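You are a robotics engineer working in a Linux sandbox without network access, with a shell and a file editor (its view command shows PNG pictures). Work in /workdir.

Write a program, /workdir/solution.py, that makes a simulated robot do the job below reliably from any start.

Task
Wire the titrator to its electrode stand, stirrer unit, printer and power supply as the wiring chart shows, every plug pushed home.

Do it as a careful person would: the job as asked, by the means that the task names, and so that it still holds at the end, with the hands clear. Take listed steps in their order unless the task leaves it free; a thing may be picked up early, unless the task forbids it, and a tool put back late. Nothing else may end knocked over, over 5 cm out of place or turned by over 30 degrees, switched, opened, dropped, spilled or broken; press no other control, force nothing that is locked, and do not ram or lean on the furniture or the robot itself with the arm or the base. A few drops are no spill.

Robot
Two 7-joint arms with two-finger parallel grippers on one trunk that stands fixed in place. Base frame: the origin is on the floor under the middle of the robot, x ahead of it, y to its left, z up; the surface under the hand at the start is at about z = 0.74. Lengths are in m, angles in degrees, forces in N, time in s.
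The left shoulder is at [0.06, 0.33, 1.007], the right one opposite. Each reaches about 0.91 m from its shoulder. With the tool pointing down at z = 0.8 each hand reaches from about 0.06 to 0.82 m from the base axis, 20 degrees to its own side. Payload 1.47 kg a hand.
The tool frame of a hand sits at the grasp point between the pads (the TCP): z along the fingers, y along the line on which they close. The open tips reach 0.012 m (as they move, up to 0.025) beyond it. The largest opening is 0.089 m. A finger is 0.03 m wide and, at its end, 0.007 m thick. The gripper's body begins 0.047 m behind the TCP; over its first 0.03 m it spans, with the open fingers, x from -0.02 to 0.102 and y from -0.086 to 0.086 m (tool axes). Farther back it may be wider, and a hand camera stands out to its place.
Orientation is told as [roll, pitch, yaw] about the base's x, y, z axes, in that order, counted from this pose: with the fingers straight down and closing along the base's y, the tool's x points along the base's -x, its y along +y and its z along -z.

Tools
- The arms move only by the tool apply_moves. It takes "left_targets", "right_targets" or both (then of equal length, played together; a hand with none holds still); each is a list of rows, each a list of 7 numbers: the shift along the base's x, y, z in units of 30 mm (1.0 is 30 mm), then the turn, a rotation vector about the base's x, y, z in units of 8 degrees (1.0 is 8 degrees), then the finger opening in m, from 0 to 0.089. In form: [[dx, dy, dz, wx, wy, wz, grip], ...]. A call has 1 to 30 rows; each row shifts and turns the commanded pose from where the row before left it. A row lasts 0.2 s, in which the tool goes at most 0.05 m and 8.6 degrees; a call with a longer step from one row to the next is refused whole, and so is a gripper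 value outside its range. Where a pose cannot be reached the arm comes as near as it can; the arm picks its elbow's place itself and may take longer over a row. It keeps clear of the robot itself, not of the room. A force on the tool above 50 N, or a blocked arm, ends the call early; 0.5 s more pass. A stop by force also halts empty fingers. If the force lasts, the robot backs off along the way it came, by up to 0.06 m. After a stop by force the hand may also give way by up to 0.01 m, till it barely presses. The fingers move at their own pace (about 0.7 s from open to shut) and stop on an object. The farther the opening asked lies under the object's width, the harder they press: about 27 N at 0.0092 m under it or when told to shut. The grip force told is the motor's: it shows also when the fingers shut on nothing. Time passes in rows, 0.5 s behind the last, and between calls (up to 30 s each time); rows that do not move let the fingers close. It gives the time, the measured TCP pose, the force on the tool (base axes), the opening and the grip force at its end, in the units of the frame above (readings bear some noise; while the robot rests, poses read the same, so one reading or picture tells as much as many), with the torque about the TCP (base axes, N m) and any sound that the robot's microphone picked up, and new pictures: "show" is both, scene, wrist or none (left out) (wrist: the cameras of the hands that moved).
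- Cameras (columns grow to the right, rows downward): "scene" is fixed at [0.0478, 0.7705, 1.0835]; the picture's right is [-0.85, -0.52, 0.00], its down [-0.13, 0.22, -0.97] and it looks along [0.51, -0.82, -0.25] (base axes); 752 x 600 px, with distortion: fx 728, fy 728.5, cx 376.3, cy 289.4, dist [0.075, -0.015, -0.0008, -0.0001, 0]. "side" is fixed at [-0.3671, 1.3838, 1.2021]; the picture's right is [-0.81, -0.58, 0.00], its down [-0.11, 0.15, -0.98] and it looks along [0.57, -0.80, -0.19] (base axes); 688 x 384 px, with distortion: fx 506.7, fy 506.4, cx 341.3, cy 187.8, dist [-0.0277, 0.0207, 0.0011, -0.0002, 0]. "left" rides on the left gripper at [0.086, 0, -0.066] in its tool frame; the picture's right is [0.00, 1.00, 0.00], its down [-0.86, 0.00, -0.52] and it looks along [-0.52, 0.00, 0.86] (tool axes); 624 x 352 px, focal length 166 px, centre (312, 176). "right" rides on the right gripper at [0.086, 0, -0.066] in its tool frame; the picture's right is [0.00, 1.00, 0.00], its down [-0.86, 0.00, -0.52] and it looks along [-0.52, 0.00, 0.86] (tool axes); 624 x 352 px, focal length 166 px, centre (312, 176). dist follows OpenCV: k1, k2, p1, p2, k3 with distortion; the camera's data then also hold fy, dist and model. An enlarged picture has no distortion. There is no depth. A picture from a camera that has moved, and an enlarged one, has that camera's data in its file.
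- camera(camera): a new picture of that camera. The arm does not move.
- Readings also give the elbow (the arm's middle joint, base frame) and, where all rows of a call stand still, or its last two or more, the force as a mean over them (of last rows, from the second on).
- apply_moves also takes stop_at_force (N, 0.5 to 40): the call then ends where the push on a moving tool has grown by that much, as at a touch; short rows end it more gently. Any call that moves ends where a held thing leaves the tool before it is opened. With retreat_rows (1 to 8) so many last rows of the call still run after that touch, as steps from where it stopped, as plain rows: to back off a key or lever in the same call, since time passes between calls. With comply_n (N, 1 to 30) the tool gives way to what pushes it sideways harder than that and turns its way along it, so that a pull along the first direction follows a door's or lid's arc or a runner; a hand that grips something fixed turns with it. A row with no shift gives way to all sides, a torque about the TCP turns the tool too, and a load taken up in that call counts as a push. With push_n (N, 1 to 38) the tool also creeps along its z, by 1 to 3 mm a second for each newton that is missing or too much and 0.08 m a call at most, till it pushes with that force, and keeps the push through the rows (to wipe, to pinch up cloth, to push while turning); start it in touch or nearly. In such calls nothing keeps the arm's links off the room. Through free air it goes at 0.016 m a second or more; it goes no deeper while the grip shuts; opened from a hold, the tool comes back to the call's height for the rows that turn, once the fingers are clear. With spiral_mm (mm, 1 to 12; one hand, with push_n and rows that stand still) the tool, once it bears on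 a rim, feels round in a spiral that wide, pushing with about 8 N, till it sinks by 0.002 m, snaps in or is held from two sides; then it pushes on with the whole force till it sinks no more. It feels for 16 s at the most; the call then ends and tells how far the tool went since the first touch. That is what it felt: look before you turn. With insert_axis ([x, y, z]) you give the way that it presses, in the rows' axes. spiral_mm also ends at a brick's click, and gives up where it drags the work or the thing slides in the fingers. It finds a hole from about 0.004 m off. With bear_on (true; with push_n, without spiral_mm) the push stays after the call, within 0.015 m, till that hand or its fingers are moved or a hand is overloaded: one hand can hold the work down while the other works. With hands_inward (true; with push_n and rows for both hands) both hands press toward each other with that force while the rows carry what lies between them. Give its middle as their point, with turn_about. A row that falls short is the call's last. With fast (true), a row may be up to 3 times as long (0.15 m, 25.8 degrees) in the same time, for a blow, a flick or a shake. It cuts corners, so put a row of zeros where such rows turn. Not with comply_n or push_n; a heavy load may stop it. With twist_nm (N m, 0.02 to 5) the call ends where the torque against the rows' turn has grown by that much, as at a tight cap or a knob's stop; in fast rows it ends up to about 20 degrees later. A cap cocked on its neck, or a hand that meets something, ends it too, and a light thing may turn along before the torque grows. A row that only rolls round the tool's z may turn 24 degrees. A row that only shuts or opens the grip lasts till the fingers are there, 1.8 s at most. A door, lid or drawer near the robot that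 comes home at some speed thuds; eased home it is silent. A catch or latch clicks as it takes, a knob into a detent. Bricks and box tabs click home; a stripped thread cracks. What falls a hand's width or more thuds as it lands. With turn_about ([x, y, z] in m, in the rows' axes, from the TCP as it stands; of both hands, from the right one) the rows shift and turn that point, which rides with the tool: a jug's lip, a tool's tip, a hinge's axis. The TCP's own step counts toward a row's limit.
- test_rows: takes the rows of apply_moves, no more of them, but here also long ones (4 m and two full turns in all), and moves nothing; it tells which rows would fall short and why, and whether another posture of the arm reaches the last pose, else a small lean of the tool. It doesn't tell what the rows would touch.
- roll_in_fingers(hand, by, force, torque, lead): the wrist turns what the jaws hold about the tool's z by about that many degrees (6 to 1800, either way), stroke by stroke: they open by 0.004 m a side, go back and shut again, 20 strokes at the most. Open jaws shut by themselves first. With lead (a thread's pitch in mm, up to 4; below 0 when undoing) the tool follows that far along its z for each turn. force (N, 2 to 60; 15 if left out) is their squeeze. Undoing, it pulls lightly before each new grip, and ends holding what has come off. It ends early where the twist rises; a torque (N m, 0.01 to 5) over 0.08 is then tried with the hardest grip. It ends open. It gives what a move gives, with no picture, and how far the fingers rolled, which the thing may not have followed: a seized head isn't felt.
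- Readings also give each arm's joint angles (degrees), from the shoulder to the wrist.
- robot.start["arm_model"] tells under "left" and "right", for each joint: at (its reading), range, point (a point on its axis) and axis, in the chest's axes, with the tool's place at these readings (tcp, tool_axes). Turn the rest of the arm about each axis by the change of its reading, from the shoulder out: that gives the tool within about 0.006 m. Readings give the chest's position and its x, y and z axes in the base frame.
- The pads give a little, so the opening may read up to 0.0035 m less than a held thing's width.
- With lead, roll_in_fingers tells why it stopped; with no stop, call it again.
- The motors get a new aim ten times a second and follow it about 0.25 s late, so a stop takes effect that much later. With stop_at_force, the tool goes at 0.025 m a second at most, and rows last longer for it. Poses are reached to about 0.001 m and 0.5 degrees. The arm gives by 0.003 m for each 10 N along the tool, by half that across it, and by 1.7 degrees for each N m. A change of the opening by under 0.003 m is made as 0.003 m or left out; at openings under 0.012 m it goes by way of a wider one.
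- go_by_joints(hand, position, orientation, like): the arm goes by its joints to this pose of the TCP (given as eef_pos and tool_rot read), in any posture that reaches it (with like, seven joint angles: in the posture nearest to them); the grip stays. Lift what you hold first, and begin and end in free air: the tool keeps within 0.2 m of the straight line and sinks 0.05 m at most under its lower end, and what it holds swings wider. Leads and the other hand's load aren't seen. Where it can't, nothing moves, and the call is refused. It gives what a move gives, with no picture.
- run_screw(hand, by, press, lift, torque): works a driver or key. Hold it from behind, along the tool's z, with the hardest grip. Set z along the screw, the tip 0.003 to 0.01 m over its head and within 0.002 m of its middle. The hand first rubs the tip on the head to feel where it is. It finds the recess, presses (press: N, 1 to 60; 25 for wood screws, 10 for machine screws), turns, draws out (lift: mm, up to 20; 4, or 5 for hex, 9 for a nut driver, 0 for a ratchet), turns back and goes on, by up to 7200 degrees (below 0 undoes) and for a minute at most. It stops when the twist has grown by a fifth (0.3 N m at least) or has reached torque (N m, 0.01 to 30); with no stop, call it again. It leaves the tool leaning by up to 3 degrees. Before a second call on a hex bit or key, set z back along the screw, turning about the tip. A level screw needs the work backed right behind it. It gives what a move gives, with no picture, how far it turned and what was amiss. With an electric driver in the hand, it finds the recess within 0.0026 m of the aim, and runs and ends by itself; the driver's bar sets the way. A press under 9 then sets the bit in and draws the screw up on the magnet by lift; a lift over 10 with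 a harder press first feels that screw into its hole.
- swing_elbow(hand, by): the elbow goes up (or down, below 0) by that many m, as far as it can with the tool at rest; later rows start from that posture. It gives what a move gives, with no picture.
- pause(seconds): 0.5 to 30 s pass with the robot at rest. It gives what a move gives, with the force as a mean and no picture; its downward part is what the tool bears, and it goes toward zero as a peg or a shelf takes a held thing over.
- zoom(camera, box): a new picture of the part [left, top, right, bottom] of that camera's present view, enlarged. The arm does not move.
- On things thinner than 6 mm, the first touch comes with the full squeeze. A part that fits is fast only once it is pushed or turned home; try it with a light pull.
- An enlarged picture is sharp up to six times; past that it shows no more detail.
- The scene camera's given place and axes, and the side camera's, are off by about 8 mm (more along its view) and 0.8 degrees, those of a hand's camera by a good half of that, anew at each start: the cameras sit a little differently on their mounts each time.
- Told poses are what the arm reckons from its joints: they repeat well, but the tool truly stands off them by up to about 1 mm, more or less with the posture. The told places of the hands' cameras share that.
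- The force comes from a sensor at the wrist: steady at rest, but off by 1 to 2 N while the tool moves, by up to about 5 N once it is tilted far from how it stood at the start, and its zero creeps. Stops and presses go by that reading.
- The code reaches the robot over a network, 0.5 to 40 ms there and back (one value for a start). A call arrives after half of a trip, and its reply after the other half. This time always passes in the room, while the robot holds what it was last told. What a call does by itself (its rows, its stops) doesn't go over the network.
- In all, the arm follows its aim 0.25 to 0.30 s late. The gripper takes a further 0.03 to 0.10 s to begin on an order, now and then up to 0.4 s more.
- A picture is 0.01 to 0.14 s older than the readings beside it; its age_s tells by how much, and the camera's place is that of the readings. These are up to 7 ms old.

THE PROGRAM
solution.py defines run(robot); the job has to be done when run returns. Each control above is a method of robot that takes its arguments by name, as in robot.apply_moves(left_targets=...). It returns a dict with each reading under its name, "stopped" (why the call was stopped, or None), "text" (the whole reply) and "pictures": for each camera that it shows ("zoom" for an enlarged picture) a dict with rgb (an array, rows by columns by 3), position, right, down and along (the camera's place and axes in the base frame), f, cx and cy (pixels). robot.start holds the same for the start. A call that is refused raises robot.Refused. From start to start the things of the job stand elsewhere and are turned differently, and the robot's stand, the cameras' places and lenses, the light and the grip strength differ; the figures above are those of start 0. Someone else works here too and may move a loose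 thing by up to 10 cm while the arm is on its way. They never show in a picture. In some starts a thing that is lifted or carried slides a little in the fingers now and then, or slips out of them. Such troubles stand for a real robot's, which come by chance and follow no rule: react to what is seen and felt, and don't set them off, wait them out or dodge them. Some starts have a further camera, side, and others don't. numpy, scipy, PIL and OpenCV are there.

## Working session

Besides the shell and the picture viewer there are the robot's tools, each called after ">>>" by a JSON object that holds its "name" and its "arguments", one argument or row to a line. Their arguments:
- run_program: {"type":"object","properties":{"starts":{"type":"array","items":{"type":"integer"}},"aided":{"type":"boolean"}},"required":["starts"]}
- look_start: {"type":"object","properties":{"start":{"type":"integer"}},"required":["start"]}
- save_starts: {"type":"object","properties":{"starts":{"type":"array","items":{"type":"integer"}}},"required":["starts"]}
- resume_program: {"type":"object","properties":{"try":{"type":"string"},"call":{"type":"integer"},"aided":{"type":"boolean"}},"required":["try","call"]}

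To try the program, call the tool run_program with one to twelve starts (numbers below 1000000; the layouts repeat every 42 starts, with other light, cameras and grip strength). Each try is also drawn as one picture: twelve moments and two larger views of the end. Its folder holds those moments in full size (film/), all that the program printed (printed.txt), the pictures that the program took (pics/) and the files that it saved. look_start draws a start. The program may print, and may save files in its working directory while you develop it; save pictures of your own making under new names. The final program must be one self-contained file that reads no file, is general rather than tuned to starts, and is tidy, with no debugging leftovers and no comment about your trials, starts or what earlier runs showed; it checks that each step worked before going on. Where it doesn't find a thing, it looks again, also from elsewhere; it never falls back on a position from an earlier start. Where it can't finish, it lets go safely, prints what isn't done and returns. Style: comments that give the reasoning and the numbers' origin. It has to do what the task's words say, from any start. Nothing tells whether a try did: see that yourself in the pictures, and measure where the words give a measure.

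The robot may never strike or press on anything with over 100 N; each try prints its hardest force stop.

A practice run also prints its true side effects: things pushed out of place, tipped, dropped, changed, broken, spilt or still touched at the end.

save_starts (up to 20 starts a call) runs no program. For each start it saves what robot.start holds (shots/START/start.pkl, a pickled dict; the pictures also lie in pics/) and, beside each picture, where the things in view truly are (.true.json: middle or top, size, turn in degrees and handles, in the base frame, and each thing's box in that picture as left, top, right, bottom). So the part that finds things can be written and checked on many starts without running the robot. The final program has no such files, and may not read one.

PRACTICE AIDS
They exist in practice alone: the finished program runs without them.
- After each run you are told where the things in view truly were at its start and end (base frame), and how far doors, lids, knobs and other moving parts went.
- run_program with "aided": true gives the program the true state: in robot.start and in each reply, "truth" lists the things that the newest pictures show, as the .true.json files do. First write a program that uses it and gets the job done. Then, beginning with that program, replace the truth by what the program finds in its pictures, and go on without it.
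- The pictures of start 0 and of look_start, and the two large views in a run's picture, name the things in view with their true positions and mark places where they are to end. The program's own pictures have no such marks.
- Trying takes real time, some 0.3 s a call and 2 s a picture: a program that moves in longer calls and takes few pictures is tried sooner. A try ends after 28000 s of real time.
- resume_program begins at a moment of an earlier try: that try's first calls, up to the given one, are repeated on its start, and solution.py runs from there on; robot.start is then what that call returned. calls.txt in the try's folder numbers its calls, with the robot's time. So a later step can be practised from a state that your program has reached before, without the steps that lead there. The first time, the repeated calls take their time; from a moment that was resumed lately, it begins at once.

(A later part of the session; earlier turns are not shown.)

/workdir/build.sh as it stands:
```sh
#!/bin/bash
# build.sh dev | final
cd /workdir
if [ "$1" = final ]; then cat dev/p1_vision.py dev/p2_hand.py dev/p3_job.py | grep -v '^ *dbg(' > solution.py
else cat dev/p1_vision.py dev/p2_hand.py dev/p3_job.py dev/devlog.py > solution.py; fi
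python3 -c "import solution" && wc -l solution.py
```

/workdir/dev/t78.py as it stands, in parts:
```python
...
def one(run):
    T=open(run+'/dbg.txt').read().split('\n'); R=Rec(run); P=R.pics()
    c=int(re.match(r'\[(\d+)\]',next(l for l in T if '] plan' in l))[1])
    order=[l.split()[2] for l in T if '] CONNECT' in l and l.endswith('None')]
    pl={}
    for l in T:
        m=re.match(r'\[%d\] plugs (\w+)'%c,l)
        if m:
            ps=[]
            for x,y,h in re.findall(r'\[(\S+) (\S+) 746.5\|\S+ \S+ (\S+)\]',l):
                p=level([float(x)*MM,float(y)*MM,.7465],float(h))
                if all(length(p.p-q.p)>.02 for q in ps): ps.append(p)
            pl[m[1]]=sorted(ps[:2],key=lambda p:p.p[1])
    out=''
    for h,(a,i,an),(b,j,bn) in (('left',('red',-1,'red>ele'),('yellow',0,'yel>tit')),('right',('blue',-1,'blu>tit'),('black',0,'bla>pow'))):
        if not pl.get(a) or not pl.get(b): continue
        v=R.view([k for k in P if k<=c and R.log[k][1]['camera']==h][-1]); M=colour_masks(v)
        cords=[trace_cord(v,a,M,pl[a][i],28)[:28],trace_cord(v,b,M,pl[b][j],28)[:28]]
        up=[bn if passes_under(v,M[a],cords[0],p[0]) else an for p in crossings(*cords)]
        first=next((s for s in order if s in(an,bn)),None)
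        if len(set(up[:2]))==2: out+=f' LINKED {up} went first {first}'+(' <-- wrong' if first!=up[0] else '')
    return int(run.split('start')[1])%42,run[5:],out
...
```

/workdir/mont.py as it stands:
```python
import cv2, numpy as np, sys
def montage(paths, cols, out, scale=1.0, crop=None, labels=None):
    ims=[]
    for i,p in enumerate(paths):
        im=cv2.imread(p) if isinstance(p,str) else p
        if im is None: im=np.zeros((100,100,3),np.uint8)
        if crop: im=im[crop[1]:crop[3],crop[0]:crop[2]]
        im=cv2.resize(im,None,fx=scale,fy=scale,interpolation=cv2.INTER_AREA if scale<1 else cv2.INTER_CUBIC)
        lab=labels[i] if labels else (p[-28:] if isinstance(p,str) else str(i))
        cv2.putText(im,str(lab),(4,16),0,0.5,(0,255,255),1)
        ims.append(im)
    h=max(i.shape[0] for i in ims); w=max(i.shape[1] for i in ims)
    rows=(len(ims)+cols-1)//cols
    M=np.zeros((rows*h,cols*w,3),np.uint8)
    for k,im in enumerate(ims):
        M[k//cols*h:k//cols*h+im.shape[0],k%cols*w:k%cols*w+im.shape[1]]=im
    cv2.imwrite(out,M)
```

```bash
cd /workdir && sed -i "s/if '\] plan' in l/if '] plugs' in l/" dev/t78.py && (OMP_NUM_THREADS=1 timeout 300 python3 dev/t78.py 0 & OMP_NUM_THREADS=1 timeout 300 python3 dev/t78.py 1; wait)
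```

```text
runs/036_start246 (36, '036_start246', " LINKED ['blu>tit', 'bla>pow'] went first blu>tit")
runs/036_start247 (37, '036_start247', " LINKED ['yel>tit', 'red>ele'] went first red>ele <-- wrong")
runs/036_start255 (3, '036_start255', " LINKED ['blu>tit', 'bla>pow'] went first blu>tit")
runs/037_start261 (9, '037_start261', " LINKED ['blu>tit', 'bla>pow'] went first blu>tit")
runs/037_start262 (10, '037_start262', " LINKED ['yel>tit', 'red>ele'] went first red>ele <-- wrong")
runs/038_start272 (20, '038_start272', " LINKED ['red>ele', 'yel>tit'] went first yel>tit <-- wrong")
runs/038_start274 (22, '038_start274', " LINKED ['red>ele', 'yel>tit'] went first red>ele")
runs/038_start279 (27, '038_start279', " LINKED ['red>ele', 'yel>tit'] went first red>ele LINKED ['bla>pow', 'blu>tit'] went first bla>pow")
```

```bash
cd /workdir && ./build.sh final && python3 dev/unused.py && python3 -c "
import importlib.util as u
s=u.spec_from_file_location('s','solution.py'); m=u.module_from_spec(s); s.loader.exec_module(m); print('imports ok')" && diff dev/final_040.py solution.py; cp solution.py dev/final_042.py
```

```text
1800 solution.py
long lines []
['        def is_open(entry):', '        print("Stopped:", trouble)', '            print(f"Not done: the {socket.colour} lead is not plugged into the {socket.unit}.")']
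imports ok
1371a1372,1388
>     def upper_first(self, socket):
>         """The socket, or else the one whose plug has to go before it.
> 
>         The inner plugs of one side's two leads have to change places. Where those leads lie linked, lifting
>         the lower plug over the upper would wind them together; lifting the upper one undoes a crossing.
>         """
>         empty = [other for other in SOCKETS if other not in self.done]
>         low, high = sorted((self.loose[socket].pose.p[1], self.seat(socket).p[1]))
>         for other, plug in self.loose.items():
>             neighbours = other.colour != socket.colour and self.hands_for(other) == self.hands_for(socket)
>             passed = low < plug.pose.p[1] < high and (other.unit == "titrator") != (socket.unit == "titrator")
>             if neighbours and passed and in_turn(other, empty) and self.failures[other] < 3:
>                 uppers = self.uppermost((socket, other))
>                 if uppers[:2] == [other, socket]:
>                     return other
>         return socket
> 
1761c1778
<                 self.attempt(self.take, *(self.untwisting_move() or [socket]))
---
>                 self.attempt(self.take, *(self.untwisting_move() or [self.upper_first(socket)]))
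```

>>> {"name": "run_program", "arguments": {
  "starts": [1070,1112,1154,1087,1060,1072,1077,1086,1053,1059,1075,1067],
  "aided": false
}}

```text
start 1070: the program ran to its end; ended at 881 s after 464 calls; force stops 0; side effects: none; picture: runs/042_start1070/film.png
truly, at the start (base frame, m): red lead middle [0.481, 0.097, 0.744]; red plug middle [0.592, 0.124, 0.747], turned -90.0 degrees; red plug middle [0.59, 0.067, 0.746], turned -90.0 degrees; yellow lead middle [0.496, 0.224, 0.743]; yellow plug middle [0.598, 0.267, 0.746], turned -81.0 degrees; yellow plug middle [0.607, 0.212, 0.746], turned -81.0 degrees; blue lead middle [0.371, -0.327, 0.736]; blue plug middle [0.48, -0.315, 0.746], turned -98.0 degrees; blue plug middle [0.471, -0.37, 0.746], turned -98.0 degrees; black lead middle [0.439, -0.022, 0.743]; black plug middle [0.55, -0.035, 0.746], turned -111.0 degrees; black plug middle [0.529, -0.086, 0.746], turned -111.0 degrees; stirrer unit middle [0.724, 0.14, 0.779], turned -86.0 degrees; titrator middle [0.726, -0.055, 0.821], turned -90.0 degrees; electrode stand middle [0.732, 0.284, 0.85], turned -85.0 degrees
truly, at the end (base frame, m): red lead middle [0.539, 0.14, 0.757]; red plug middle [0.649, 0.276, 0.785], turned -84.0 degrees; red plug middle [0.642, 0.04, 0.785], turned -90.0 degrees; yellow lead middle [0.532, 0.044, 0.756]; yellow plug middle [0.641, 0.135, 0.785], turned -86.0 degrees; yellow plug middle [0.642, -0.036, 0.785], turned -90.0 degrees; blue lead middle [0.525, -0.183, 0.758]; blue plug middle [0.64, -0.112, 0.785], turned -89.0 degrees; blue plug middle [0.624, -0.257, 0.785], turned -87.0 degrees; black lead middle [0.521, -0.255, 0.756]; black plug middle [0.64, -0.15, 0.785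], turned -90.0 degrees; black plug middle [0.616, -0.372, 0.785], turned -90.0 degrees

start 1112: the program ran to its end; ended at 938 s after 483 calls; force stops 0; side effects: none; picture: runs/042_start1112/film.png
truly, at the start (base frame, m): red lead middle [0.481, 0.097, 0.744]; red plug middle [0.592, 0.124, 0.747], turned -90.0 degrees; red plug middle [0.59, 0.068, 0.746], turned -90.0 degrees; yellow lead middle [0.496, 0.224, 0.743]; yellow plug middle [0.598, 0.267, 0.746], turned -81.0 degrees; yellow plug middle [0.607, 0.212, 0.746], turned -81.0 degrees; blue lead middle [0.372, -0.327, 0.736]; blue plug middle [0.48, -0.314, 0.746], turned -98.0 degrees; blue plug middle [0.472, -0.37, 0.746], turned -98.0 degrees; black lead middle [0.439, -0.022, 0.743]; black plug middle [0.55, -0.034, 0.746], turned -111.0 degrees; black plug middle [0.529, -0.086, 0.746], turned -111.0 degrees; stirrer unit middle [0.724, 0.14, 0.779], turned -86.0 degrees; electrode stand middle [0.732, 0.284, 0.85], turned -85.0 degrees; titrator middle [0.726, -0.054, 0.821], turned -90.0 degrees; printer middle [0.709, -0.252, 0.787], turned -86.0 degrees
truly, at the end (base frame, m): red lead middle [0.541, 0.148, 0.758]; red plug middle [0.649, 0.277, 0.785], turned -85.0 degrees; red plug middle [0.642, 0.04, 0.785], turned -90.0 degrees; yellow lead middle [0.538, 0.059, 0.758]; yellow plug middle [0.641, 0.135, 0.785], turned -87.0 degrees; yellow plug middle [0.642, -0.036, 0.785], turned -90.0 degrees; blue lead middle [0.526, -0.18, 0.756]; blue plug middle [0.641, -0.112, 0.785], turned -90.0 degrees; blue plug middle [0.623, -0.257, 0.784], turned -87.0 degrees; black lead middle [0.522, -0.26, 0.759]; black plug middle [0.641, -0.15, 0.786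], turned -90.0 degrees; black plug middle [0.616, -0.372, 0.785], turned -90.0 degrees

start 1154: the program ran to its end; ended at 846 s after 451 calls; force stops 0; side effects: none; picture: runs/042_start1154/film.png
truly, at the start (base frame, m): red lead middle [0.481, 0.097, 0.744]; red plug middle [0.592, 0.124, 0.747], turned -90.0 degrees; red plug middle [0.59, 0.068, 0.746], turned -90.0 degrees; yellow lead middle [0.496, 0.224, 0.743]; yellow plug middle [0.598, 0.267, 0.746], turned -81.0 degrees; yellow plug middle [0.607, 0.212, 0.746], turned -81.0 degrees; blue lead middle [0.372, -0.327, 0.736]; blue plug middle [0.48, -0.314, 0.746], turned -98.0 degrees; blue plug middle [0.472, -0.37, 0.746], turned -98.0 degrees; black lead middle [0.439, -0.022, 0.743]; black plug middle [0.55, -0.034, 0.746], turned -111.0 degrees; black plug middle [0.529, -0.086, 0.746], turned -111.0 degrees; printer middle [0.709, -0.252, 0.787], turned -86.0 degrees; titrator middle [0.726, -0.054, 0.821], turned -90.0 degrees; power supply middle [0.701, -0.372, 0.779], turned -90.0 degrees
truly, at the end (base frame, m): red lead middle [0.539, 0.159, 0.758]; red plug middle [0.65, 0.277, 0.785], turned -85.0 degrees; red plug middle [0.642, 0.04, 0.785], turned -90.0 degrees; yellow lead middle [0.53, 0.049, 0.756]; yellow plug middle [0.641, 0.135, 0.785], turned -87.0 degrees; yellow plug middle [0.642, -0.036, 0.785], turned -90.0 degrees; blue lead middle [0.526, -0.181, 0.757]; blue plug middle [0.641, -0.112, 0.785], turned -90.0 degrees; blue plug middle [0.623, -0.257, 0.785], turned -86.0 degrees; black lead middle [0.522, -0.26, 0.758]; black plug middle [0.641, -0.15, 0.785], turned -90.0 degrees; black plug middle [0.616, -0.372, 0.785],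 turned -90.0 degrees

start 1087: the program ran to its end; ended at 674 s after 376 calls; force stops 0; side effects: none; picture: runs/042_start1087/film.png
truly, at the start (base frame, m): red lead middle [0.43, 0.205, 0.743]; red plug middle [0.542, 0.196, 0.746], turned -108.0 degrees; red plug middle [0.524, 0.143, 0.746], turned -108.0 degrees; yellow lead middle [0.399, 0.3, 0.743]; yellow plug middle [0.508, 0.325, 0.746], turned -91.0 degrees; yellow plug middle [0.507, 0.269, 0.747], turned -92.0 degrees; blue lead middle [0.411, -0.189, 0.743]; blue plug middle [0.516, -0.156, 0.746], turned -88.0 degrees; blue plug middle [0.518, -0.211, 0.746], turned -88.0 degrees; black lead middle [0.421, -0.06, 0.743]; black plug middle [0.527, -0.025, 0.746], turned -88.0 degrees; black plug middle [0.528, -0.081, 0.746], turned -88.0 degrees; printer middle [0.657, -0.149, 0.787], turned -89.0 degrees; power supply middle [0.643, -0.288, 0.779], turned -90.0 degrees; titrator middle [0.667, 0.048, 0.821], turned -91.0 degrees; electrode stand middle [0.654, 0.38, 0.85], turned -86.0 degrees
truly, at the end (base frame, m): red lead middle [0.47, 0.26, 0.756]; red plug middle [0.571, 0.375, 0.785], turned -86.0 degrees; red plug middle [0.585, 0.144, 0.785], turned -91.0 degrees; yellow lead middle [0.484, 0.163, 0.758]; yellow plug middle [0.604, 0.255, 0.785], turned -90.0 degrees; yellow plug middle [0.584, 0.068, 0.785], turned -91.0 degrees; blue lead middle [0.47, -0.076, 0.757]; blue plug middle [0.581, -0.008, 0.785], turned -91.0 degrees; blue plug middle [0.572, -0.151, 0.785], turned -89.0 degrees; black lead middle [0.465, -0.166, 0.758]; black plug middle [0.581, -0.046, 0.785], turned -91.0 degrees; black plug middle [0.558, -0.288, 0.785],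 turned -90.0 degrees

start 1060: the program ran to its end; ended at 665 s after 370 calls; force stops 0; side effects: none; picture: runs/042_start1060/film.png
truly, at the start (base frame, m): red lead middle [0.341, 0.195, 0.743]; red plug middle [0.454, 0.207, 0.746], turned -96.0 degrees; red plug middle [0.445, 0.154, 0.746], turned -99.0 degrees; yellow lead middle [0.283, 0.323, 0.743]; yellow plug middle [0.398, 0.359, 0.746], turned -88.0 degrees; yellow plug middle [0.382, 0.297, 0.747], turned -85.0 degrees; blue lead middle [0.275, -0.174, 0.742]; blue plug middle [0.38, -0.142, 0.746], turned -88.0 degrees; blue plug middle [0.383, -0.198, 0.746], turned -88.0 degrees; black lead middle [0.324, -0.007, 0.742]; black plug middle [0.433, 0.007, 0.746], turned -98.0 degrees; black plug middle [0.426, -0.049, 0.746], turned -98.0 degrees; printer middle [0.539, -0.154, 0.787], turned -89.0 degrees; titrator middle [0.57, 0.054, 0.821], turned -87.0 degrees; stirrer unit middle [0.578, 0.257, 0.779], turned -88.0 degrees; electrode stand middle [0.568, 0.394, 0.85], turned -77.0 degrees
truly, at the end (base frame, m): red lead middle [0.378, 0.253, 0.757]; red plug middle [0.487, 0.376, 0.785], turned -77.0 degrees; red plug middle [0.483, 0.146, 0.785], turned -88.0 degrees; yellow lead middle [0.379, 0.156, 0.757]; yellow plug middle [0.495, 0.254, 0.785], turned -88.0 degrees; yellow plug middle [0.486, 0.07, 0.785], turned -88.0 degrees; blue lead middle [0.362, -0.079, 0.757]; blue plug middle [0.487, -0.007, 0.785], turned -87.0 degrees; blue plug middle [0.453, -0.155, 0.785], turned -89.0 degrees; black lead middle [0.387, -0.156, 0.757]; black plug middle [0.489, -0.044, 0.785], turned -87.0 degrees; black plug middle [0.497, -0.269, 0.785],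 turned -100.0 degrees; electrode stand middle [0.568, 0.394, 0.85], turned -77.0 degrees; power supply middle [0.581, -0.283, 0.779], turned -99.0 degrees

start 1072: the program ran to its end; ended at 861 s after 473 calls; force stops 0; side effects: none; picture: runs/042_start1072/film.png
truly, at the start (base frame, m): red lead middle [0.286, 0.064, 0.744]; red plug middle [0.387, 0.017, 0.747], turned -129.0 degrees; red plug middle [0.354, -0.025, 0.746], turned -129.0 degrees; yellow lead middle [0.334, 0.148, 0.743]; yellow plug middle [0.43, 0.201, 0.746], turned -73.0 degrees; yellow plug middle [0.448, 0.148, 0.746], turned -73.0 degrees; blue lead middle [0.232, -0.352, 0.738]; blue plug middle [0.323, -0.29, 0.746], turned -71.0 degrees; blue plug middle [0.341, -0.343, 0.746], turned -71.0 degrees; black lead middle [0.313, -0.043, 0.742]; black plug middle [0.422, -0.041, 0.746], turned -103.0 degrees; black plug middle [0.41, -0.096, 0.746], turned -102.0 degrees; printer middle [0.563, -0.251, 0.787], turned -97.0 degrees; titrator middle [0.585, -0.047, 0.821], turned -88.0 degrees; power supply middle [0.588, -0.38, 0.779], turned -90.0 degrees; stirrer unit middle [0.573, 0.15, 0.779], turned -88.0 degrees
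truly, at the end (base frame, m): red lead middle [0.384, 0.158, 0.758]; red plug middle [0.477, 0.286, 0.785], turned -95.0 degrees; red plug middle [0.498, 0.045, 0.785], turned -88.0 degrees; yellow lead middle [0.392, 0.036, 0.757]; yellow plug middle [0.489, 0.147, 0.785], turned -88.0 degrees; yellow plug middle [0.5, -0.031, 0.785], turned -88.0 degrees; blue lead middle [0.38, -0.154, 0.757]; blue plug middle [0.501, -0.107, 0.785], turned -88.0 degrees; blue plug middle [0.479, -0.24, 0.785], turned -97.0 degrees; black lead middle [0.399, -0.265, 0.757]; black plug middle [0.503, -0.145, 0.785], turned -88.0 degrees; black plug middle [0.503, -0.38, 0.785], turned -91.0 degrees; power supply middle [0.589, -0.38, 0.779], turned -90.0 degrees; electrode stand middle [0.559, 0.278, 0.85], turned -96.0 degrees

start 1077: the program ran to its end; ended at 903 s after 467 calls; force stops 0; side effects: none; picture: runs/042_start1077/film.png
truly, at the start (base frame, m): red lead middle [0.501, 0.05, 0.743]; red plug middle [0.608, 0.069, 0.746], turned -95.0 degrees; red plug middle [0.61, 0.011, 0.746], turned -95.0 degrees; yellow lead middle [0.484, 0.214, 0.744]; yellow plug middle [0.575, 0.279, 0.746], turned -68.0 degrees; yellow plug middle [0.596, 0.227, 0.746], turned -68.0 degrees; blue lead middle [0.404, -0.179, 0.743]; blue plug middle [0.509, -0.221, 0.746], turned -125.0 degrees; blue plug middle [0.47, -0.261, 0.746], turned -125.0 degrees; black lead middle [0.411, -0.094, 0.743]; black plug middle [0.491, -0.017, 0.747], turned -63.0 degrees; black plug middle [0.517, -0.067, 0.746], turned -62.0 degrees; printer middle [0.729, -0.204, 0.787], turned -96.0 degrees
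truly, at the end (base frame, m): red lead middle [0.545, 0.201, 0.757]; red plug middle [0.655, 0.33, 0.785], turned -90.0 degrees; red plug middle [0.655, 0.095, 0.785], turned -90.0 degrees; yellow lead middle [0.544, 0.107, 0.758]; yellow plug middle [0.647, 0.206, 0.785], turned -93.0 degrees; yellow plug middle [0.654, 0.019, 0.785], turned -90.0 degrees; blue lead middle [0.539, -0.119, 0.759]; blue plug middle [0.653, -0.057, 0.785], turned -90.0 degrees; blue plug middle [0.644, -0.194, 0.785], turned -96.0 degrees; black lead middle [0.546, -0.222, 0.757]; black plug middle [0.652, -0.095, 0.786], turned -90.0 degrees; black plug middle [0.652, -0.329, 0.785], turned -91.0 degrees

start 1086: the program ran to its end; ended at 636 s after 349 calls; force stops 0; side effects: none; picture: runs/042_start1086/film.png
truly, at the start (base frame, m): red lead middle [0.35, 0.085, 0.742]; red plug middle [0.429, 0.165, 0.746], turned -59.0 degrees; red plug middle [0.458, 0.118, 0.746], turned -59.0 degrees; yellow lead middle [0.322, 0.325, 0.742]; yellow plug middle [0.421, 0.376, 0.746], turned -77.0 degrees; yellow plug middle [0.433, 0.322, 0.746], turned -77.0 degrees; blue lead middle [0.369, -0.205, 0.743]; blue plug middle [0.47, -0.162, 0.747], turned -81.0 degrees; blue plug middle [0.478, -0.217, 0.746], turned -81.0 degrees; black lead middle [0.374, -0.096, 0.743]; black plug middle [0.461, -0.03, 0.746], turned -65.0 degrees; black plug middle [0.485, -0.081, 0.746], turned -66.0 degrees; stirrer unit middle [0.596, 0.243, 0.779], turned -87.0 degrees; electrode stand middle [0.607, 0.378, 0.85], turned -89.0 degrees; titrator middle [0.634, 0.041, 0.821], turned -90.0 degrees; printer middle [0.638, -0.155, 0.787], turned -90.0 degrees
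truly, at the end (base frame, m): red lead middle [0.43, 0.249, 0.761]; red plug middle [0.524, 0.376, 0.785], turned -88.0 degrees; red plug middle [0.551, 0.136, 0.785], turned -90.0 degrees; yellow lead middle [0.423, 0.139, 0.756]; yellow plug middle [0.512, 0.239, 0.785], turned -87.0 degrees; yellow plug middle [0.551, 0.059, 0.785], turned -90.0 degrees; blue lead middle [0.444, -0.082, 0.758]; blue plug middle [0.549, -0.017, 0.785], turned -90.0 degrees; blue plug middle [0.553, -0.154, 0.785], turned -90.0 degrees; black lead middle [0.426, -0.168, 0.757]; black plug middle [0.549, -0.055, 0.785], turned -90.0 degrees; black plug middle [0.513, -0.277, 0.785], turned -90.0 degrees; electrode stand middle [0.608, 0.378, 0.85], turned -89.0 degrees

start 1053: the program ran to its end; ended at 886 s after 468 calls; force stops 0; side effects: none; picture: runs/042_start1053/film.png
truly, at the start (base frame, m): red lead middle [0.35, 0.043, 0.743]; red plug middle [0.435, 0.116, 0.746], turned -63.0 degrees; red plug middle [0.461, 0.066, 0.746], turned -63.0 degrees; yellow lead middle [0.387, 0.504, 0.742]; yellow plug middle [0.499, 0.497, 0.746], turned -108.0 degrees; yellow plug middle [0.481, 0.444, 0.746], turned -108.0 degrees; blue lead middle [0.34, -0.135, 0.743]; blue plug middle [0.446, -0.166, 0.747], turned -121.0 degrees; blue plug middle [0.417, -0.213, 0.746], turned -121.0 degrees; black lead middle [0.352, -0.084, 0.744]; black plug middle [0.429, -0.005, 0.747], turned -61.0 degrees; black plug middle [0.459, -0.054, 0.746], turned -60.0 degrees; printer middle [0.606, -0.098, 0.787], turned -96.0 degrees; titrator middle [0.634, 0.103, 0.821], turned -92.0 degrees; stirrer unit middle [0.625, 0.307, 0.779], turned -82.0 degrees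; power supply middle [0.624, -0.232, 0.779], turned -90.0 degrees
truly, at the end (base frame, m): red lead middle [0.439, 0.304, 0.757]; red plug middle [0.541, 0.432, 0.785], turned -89.0 degrees; red plug middle [0.554, 0.201, 0.785], turned -92.0 degrees; yellow lead middle [0.441, 0.227, 0.755]; yellow plug middle [0.543, 0.295, 0.785], turned -82.0 degrees; yellow plug middle [0.551, 0.126, 0.785], turned -93.0 degrees; blue lead middle [0.433, -0.037, 0.759]; blue plug middle [0.546, 0.049, 0.785], turned -92.0 degrees; blue plug middle [0.522, -0.089, 0.785], turned -96.0 degrees; black lead middle [0.437, -0.089, 0.759]; black plug middle [0.545, 0.011, 0.785], turned -92.0 degrees; black plug middle [0.539, -0.231, 0.785], turned -90.0 degrees; electrode stand middle [0.625, 0.433, 0.85], turned -90.0 degrees

start 1059: the program ran to its end; ended at 608 s after 342 calls; force stops 0; side effects: none; picture: runs/042_start1059/film.png
truly, at the start (base frame, m): red lead middle [0.34, 0.138, 0.743]; red plug middle [0.436, 0.193, 0.747], turned -76.0 degrees; red plug middle [0.454, 0.141, 0.746], turned -75.0 degrees; yellow lead middle [0.366, 0.276, 0.742]; yellow plug middle [0.445, 0.355, 0.746], turned -59.0 degrees; yellow plug middle [0.474, 0.307, 0.746], turned -62.0 degrees; blue lead middle [0.373, -0.127, 0.742]; blue plug middle [0.476, -0.163, 0.746], turned -123.0 degrees; blue plug middle [0.445, -0.21, 0.746], turned -123.0 degrees; black lead middle [0.368, -0.082, 0.744]; black plug middle [0.471, -0.032, 0.746], turned -81.0 degrees; black plug middle [0.474, -0.088, 0.747], turned -84.0 degrees; printer middle [0.638, -0.105, 0.787], turned -90.0 degrees; titrator middle [0.613, 0.099, 0.821], turned -95.0 degrees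; power supply middle [0.638, -0.23, 0.779], turned -90.0 degrees
truly, at the end (base frame, m): red lead middle [0.435, 0.318, 0.757]; red plug middle [0.546, 0.431, 0.785], turned -91.0 degrees; red plug middle [0.539, 0.201, 0.785], turned -95.0 degrees; yellow lead middle [0.433, 0.223, 0.758]; yellow plug middle [0.554, 0.305, 0.785], turned -90.0 degrees; yellow plug middle [0.531, 0.126, 0.785], turned -97.0 degrees; blue lead middle [0.431, -0.031, 0.758]; blue plug middle [0.523, 0.05, 0.785], turned -95.0 degrees; blue plug middle [0.553, -0.105, 0.785], turned -90.0 degrees; black lead middle [0.433, -0.119, 0.757]; black plug middle [0.519, 0.012, 0.785], turned -95.0 degrees; black plug middle [0.553, -0.23, 0.785], turned -91.0 degrees; electrode stand middle [0.63, 0.429, 0.85], turned -91.0 degrees

start 1075: the program ran to its end; ended at 843 s after 445 calls; force stops 0; side effects: none; picture: runs/042_start1075/film.png
truly, at the start (base frame, m): red lead middle [0.381, 0.005, 0.742]; red plug middle [0.463, 0.082, 0.746], turned -61.0 degrees; red plug middle [0.49, 0.033, 0.746], turned -61.0 degrees; yellow lead middle [0.33, 0.225, 0.742]; yellow plug middle [0.442, 0.232, 0.746], turned -101.0 degrees; yellow plug middle [0.431, 0.177, 0.746], turned -101.0 degrees; blue lead middle [0.329, -0.349, 0.742]; blue plug middle [0.437, -0.332, 0.746], turned -96.0 degrees; blue plug middle [0.431, -0.388, 0.746], turned -96.0 degrees; black lead middle [0.341, -0.1, 0.744]; black plug middle [0.451, -0.083, 0.747], turned -97.0 degrees; black plug middle [0.443, -0.141, 0.746], turned -96.0 degrees; stirrer unit middle [0.638, 0.155, 0.779], turned -90.0 degrees; titrator middle [0.618, -0.051, 0.821], turned -87.0 degrees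; printer middle [0.613, -0.251, 0.787], turned -92.0 degrees; electrode stand middle [0.618, 0.275, 0.85], turned -86.0 degrees
truly, at the end (base frame, m): red lead middle [0.427, 0.14, 0.759]; red plug middle [0.535, 0.27, 0.785], turned -86.0 degrees; red plug middle [0.53, 0.039, 0.785], turned -87.0 degrees; yellow lead middle [0.432, 0.068, 0.758]; yellow plug middle [0.555, 0.155, 0.785], turned -90.0 degrees; yellow plug middle [0.533, -0.036, 0.785], turned -87.0 degrees; blue lead middle [0.424, -0.179, 0.757]; blue plug middle [0.535, -0.113, 0.785], turned -87.0 degrees; blue plug middle [0.528, -0.249, 0.785], turned -92.0 degrees; black lead middle [0.428, -0.262, 0.759]; black plug middle [0.537, -0.15, 0.785], turned -87.0 degrees; black plug middle [0.533, -0.372, 0.785], turned -93.0 degrees; power supply middle [0.618, -0.376, 0.779], turned -92.0 degrees

start 1067: the program ran to its end; ended at 618 s after 340 calls; force stops 0; side effects: none; picture: runs/042_start1067/film.png
truly, at the start (base frame, m): red lead middle [0.38, 0.186, 0.742]; red plug middle [0.478, 0.24, 0.746], turned -75.0 degrees; red plug middle [0.492, 0.186, 0.746], turned -75.0 degrees; yellow lead middle [0.286, 0.323, 0.739]; yellow plug middle [0.391, 0.36, 0.746], turned -85.0 degrees; yellow plug middle [0.396, 0.304, 0.746], turned -85.0 degrees; blue lead middle [0.33, -0.271, 0.742]; blue plug middle [0.438, -0.255, 0.746], turned -96.0 degrees; blue plug middle [0.432, -0.311, 0.746], turned -96.0 degrees; black lead middle [0.358, -0.069, 0.742]; black plug middle [0.453, -0.013, 0.746], turned -74.0 degrees; black plug middle [0.468, -0.066, 0.746], turned -74.0 degrees; printer middle [0.607, -0.145, 0.787], turned -95.0 degrees;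 electrode stand middle [0.615, 0.382, 0.85], turned -93.0 degrees; stirrer unit middle [0.63, 0.258, 0.779], turned -90.0 degrees; titrator middle [0.624, 0.057, 0.821], turned -91.0 degrees
truly, at the end (base frame, m): red lead middle [0.43, 0.269, 0.757]; red plug middle [0.532, 0.386, 0.785], turned -92.0 degrees; red plug middle [0.543, 0.154, 0.785], turned -91.0 degrees; yellow lead middle [0.434, 0.163, 0.756]; yellow plug middle [0.547, 0.258, 0.785], turned -90.0 degrees; yellow plug middle [0.541, 0.078, 0.785], turned -91.0 degrees; blue lead middle [0.423, -0.062, 0.756]; blue plug middle [0.538, 0.002, 0.785], turned -91.0 degrees; blue plug middle [0.522, -0.137, 0.785], turned -95.0 degrees; black lead middle [0.439, -0.162, 0.761]; black plug middle [0.538, -0.036, 0.785], turned -91.0 degrees; black plug middle [0.553, -0.28, 0.785], turned -91.0 degrees; electrode stand middle [0.615, 0.382, 0.85], turned -93.0 degrees
```

```bash
cd /workdir; cmp solution.py runs/042_start1070/solution.py && echo "solution.py is the tested file"; echo "printed bytes: $(cat runs/042_start*/printed.txt | wc -c)"; grep -c "dbg\|truth" solution.py; rm -f v/m1.png && python3 - <<'EOF'
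import glob,cv2,re
from mont import montage
ims=[];lab=[]
for d in sorted(glob.glob('runs/042_start*')):
    f=sorted(glob.glob(d+'/pics/*_zoom.png'),key=lambda p:int(re.findall(r'(\d+)_zoom',p)[0]))[-8:]
    for k in (2,3,4,5,7):
        im=cv2.imread(f[k]); ims.append(im[50:250]); lab.append(d[-4:])
montage(ims,5,'v/m1.png',0.62,labels=lab)
EOF
```

```text
solution.py is the tested file
printed bytes: 0
0
```

View /workdir/v/m1.png

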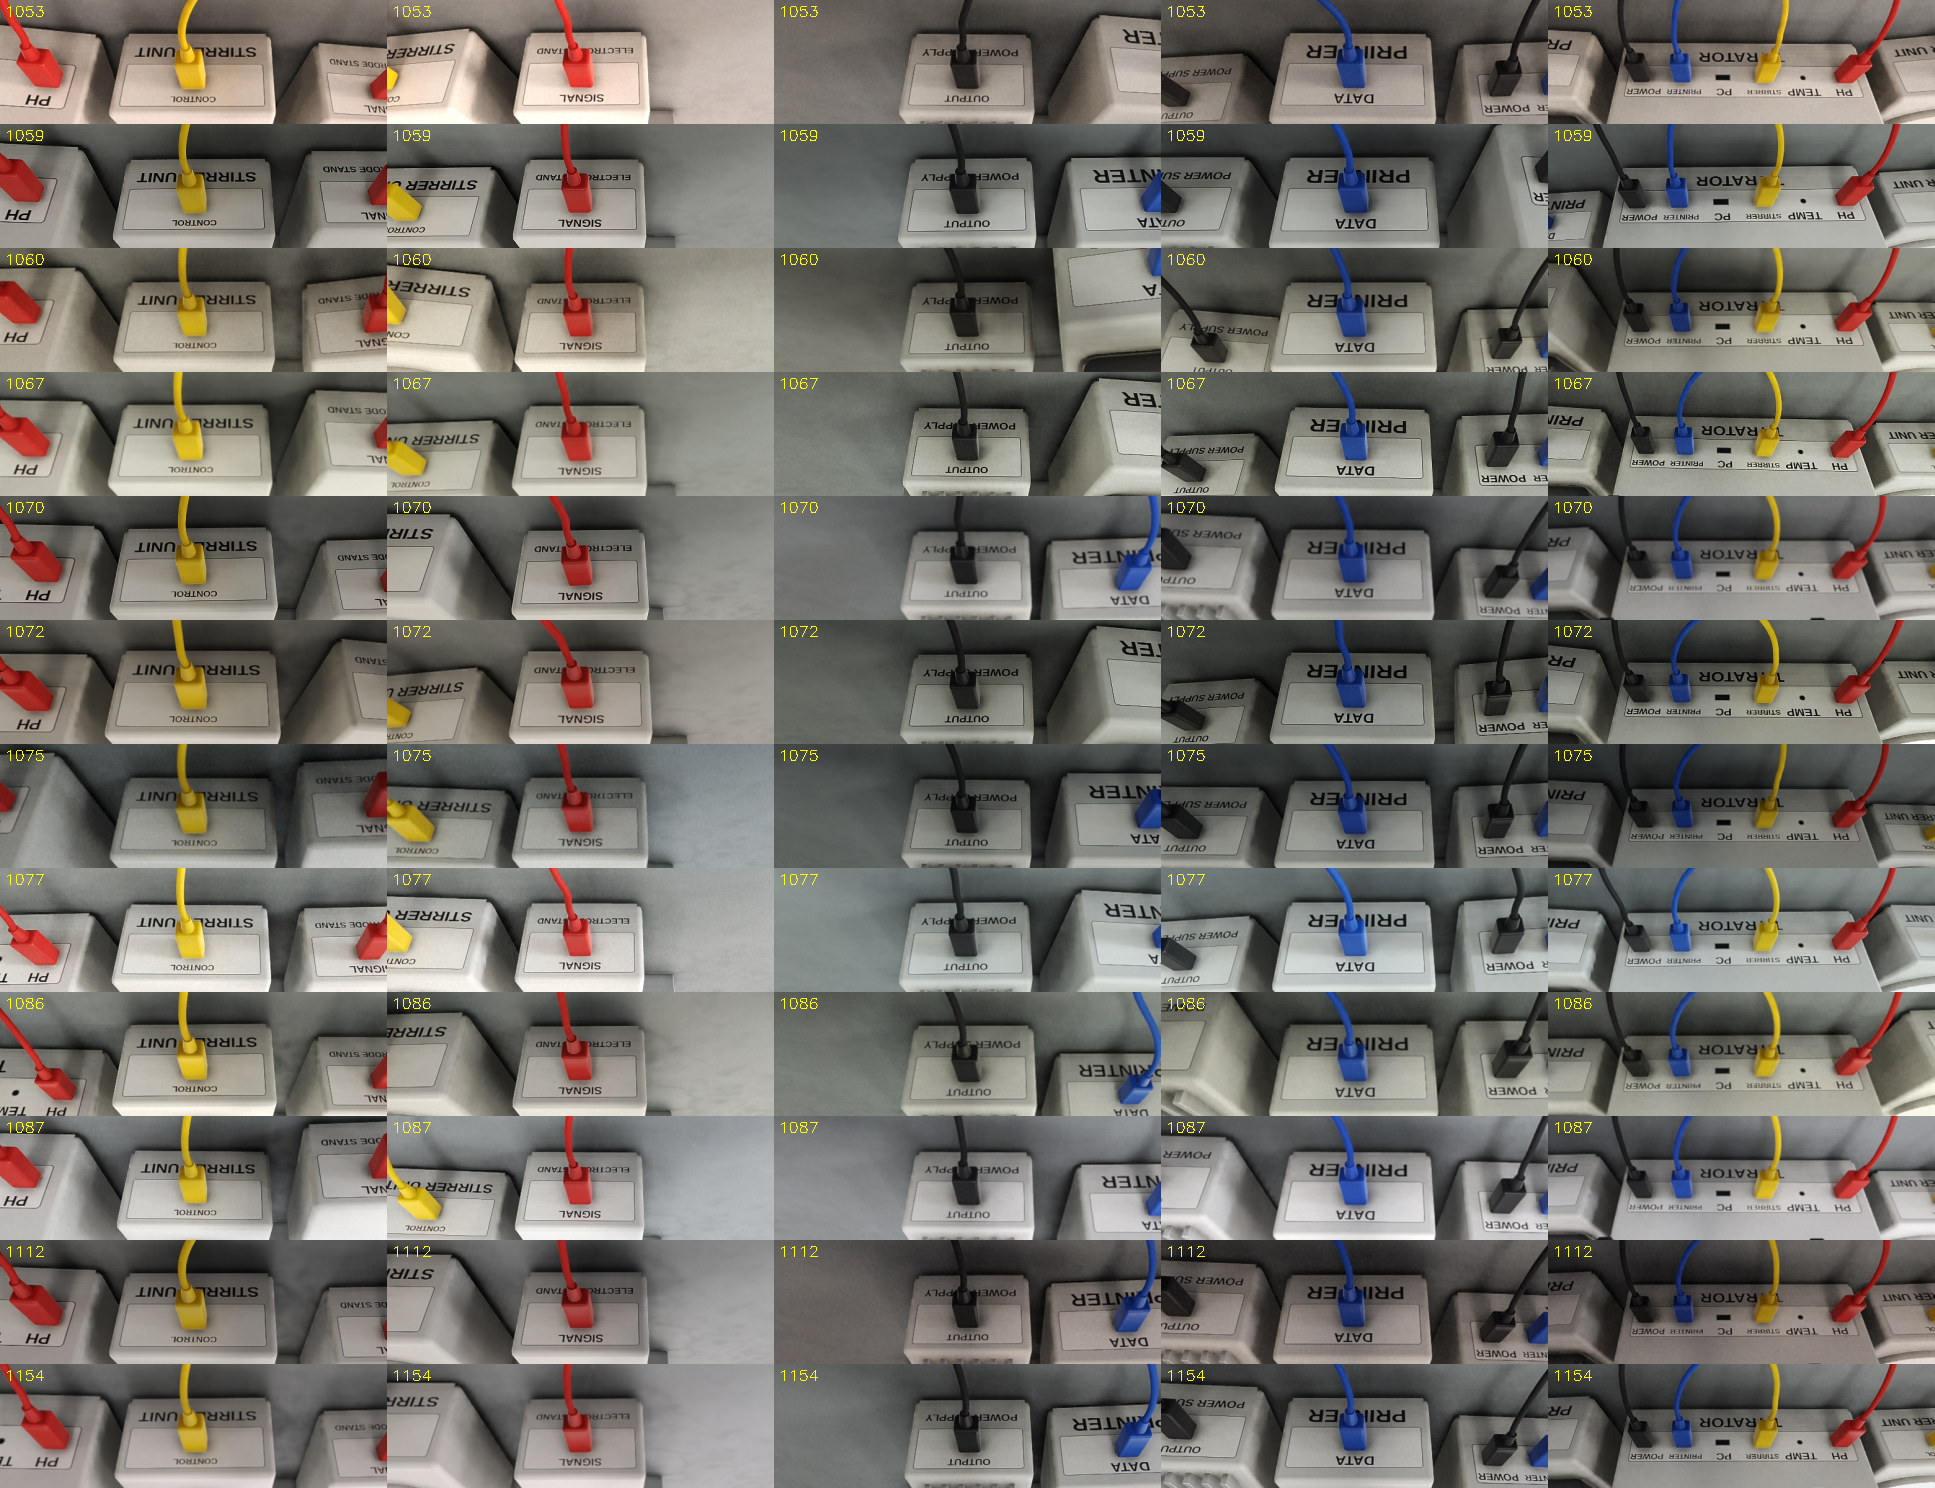

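```bash
cd /workdir && cmp solution.py dev/final_042.py && echo identical && python3 -c "import ast;ast.parse(open('solution.py').read());print('parses')" && wc -l solution.py && grep -nE "truth|open\(|pickle|dbg|imwrite" solution.py | head; grep -niE "chart" solution.py | head -20
```

```text
identical
parses
1800 solution.py
1488:        def is_open(entry):
26:# The wiring chart: each lead's unit, and its port on the titrator.
27:CHART = {
557:PARTS = {colour: plug_parts(colour) for colour in CHART}
994:SOCKETS = [Socket(colour, name, index) for colour, (unit, port) in CHART.items()
1009:    but the leads are completed in the order of the task and the chart, the power supply's last."""
1010:    return partner(socket) in empty or socket.colour == min((other.colour for other in empty), key=list(CHART).index)
1066:                + sum(hooks(socket, colour) for colour in set(CHART) - {other.colour for other in left}))
1149:        on_left = self.faces[CHART[socket.colour][0]].p[1] > self.faces["titrator"].p[1]
1255:        found = {colour: [] for colour in CHART}
1256:        self.leads = {colour: np.zeros((0, 3)) for colour in CHART}
1265:            for colour in CHART:
```

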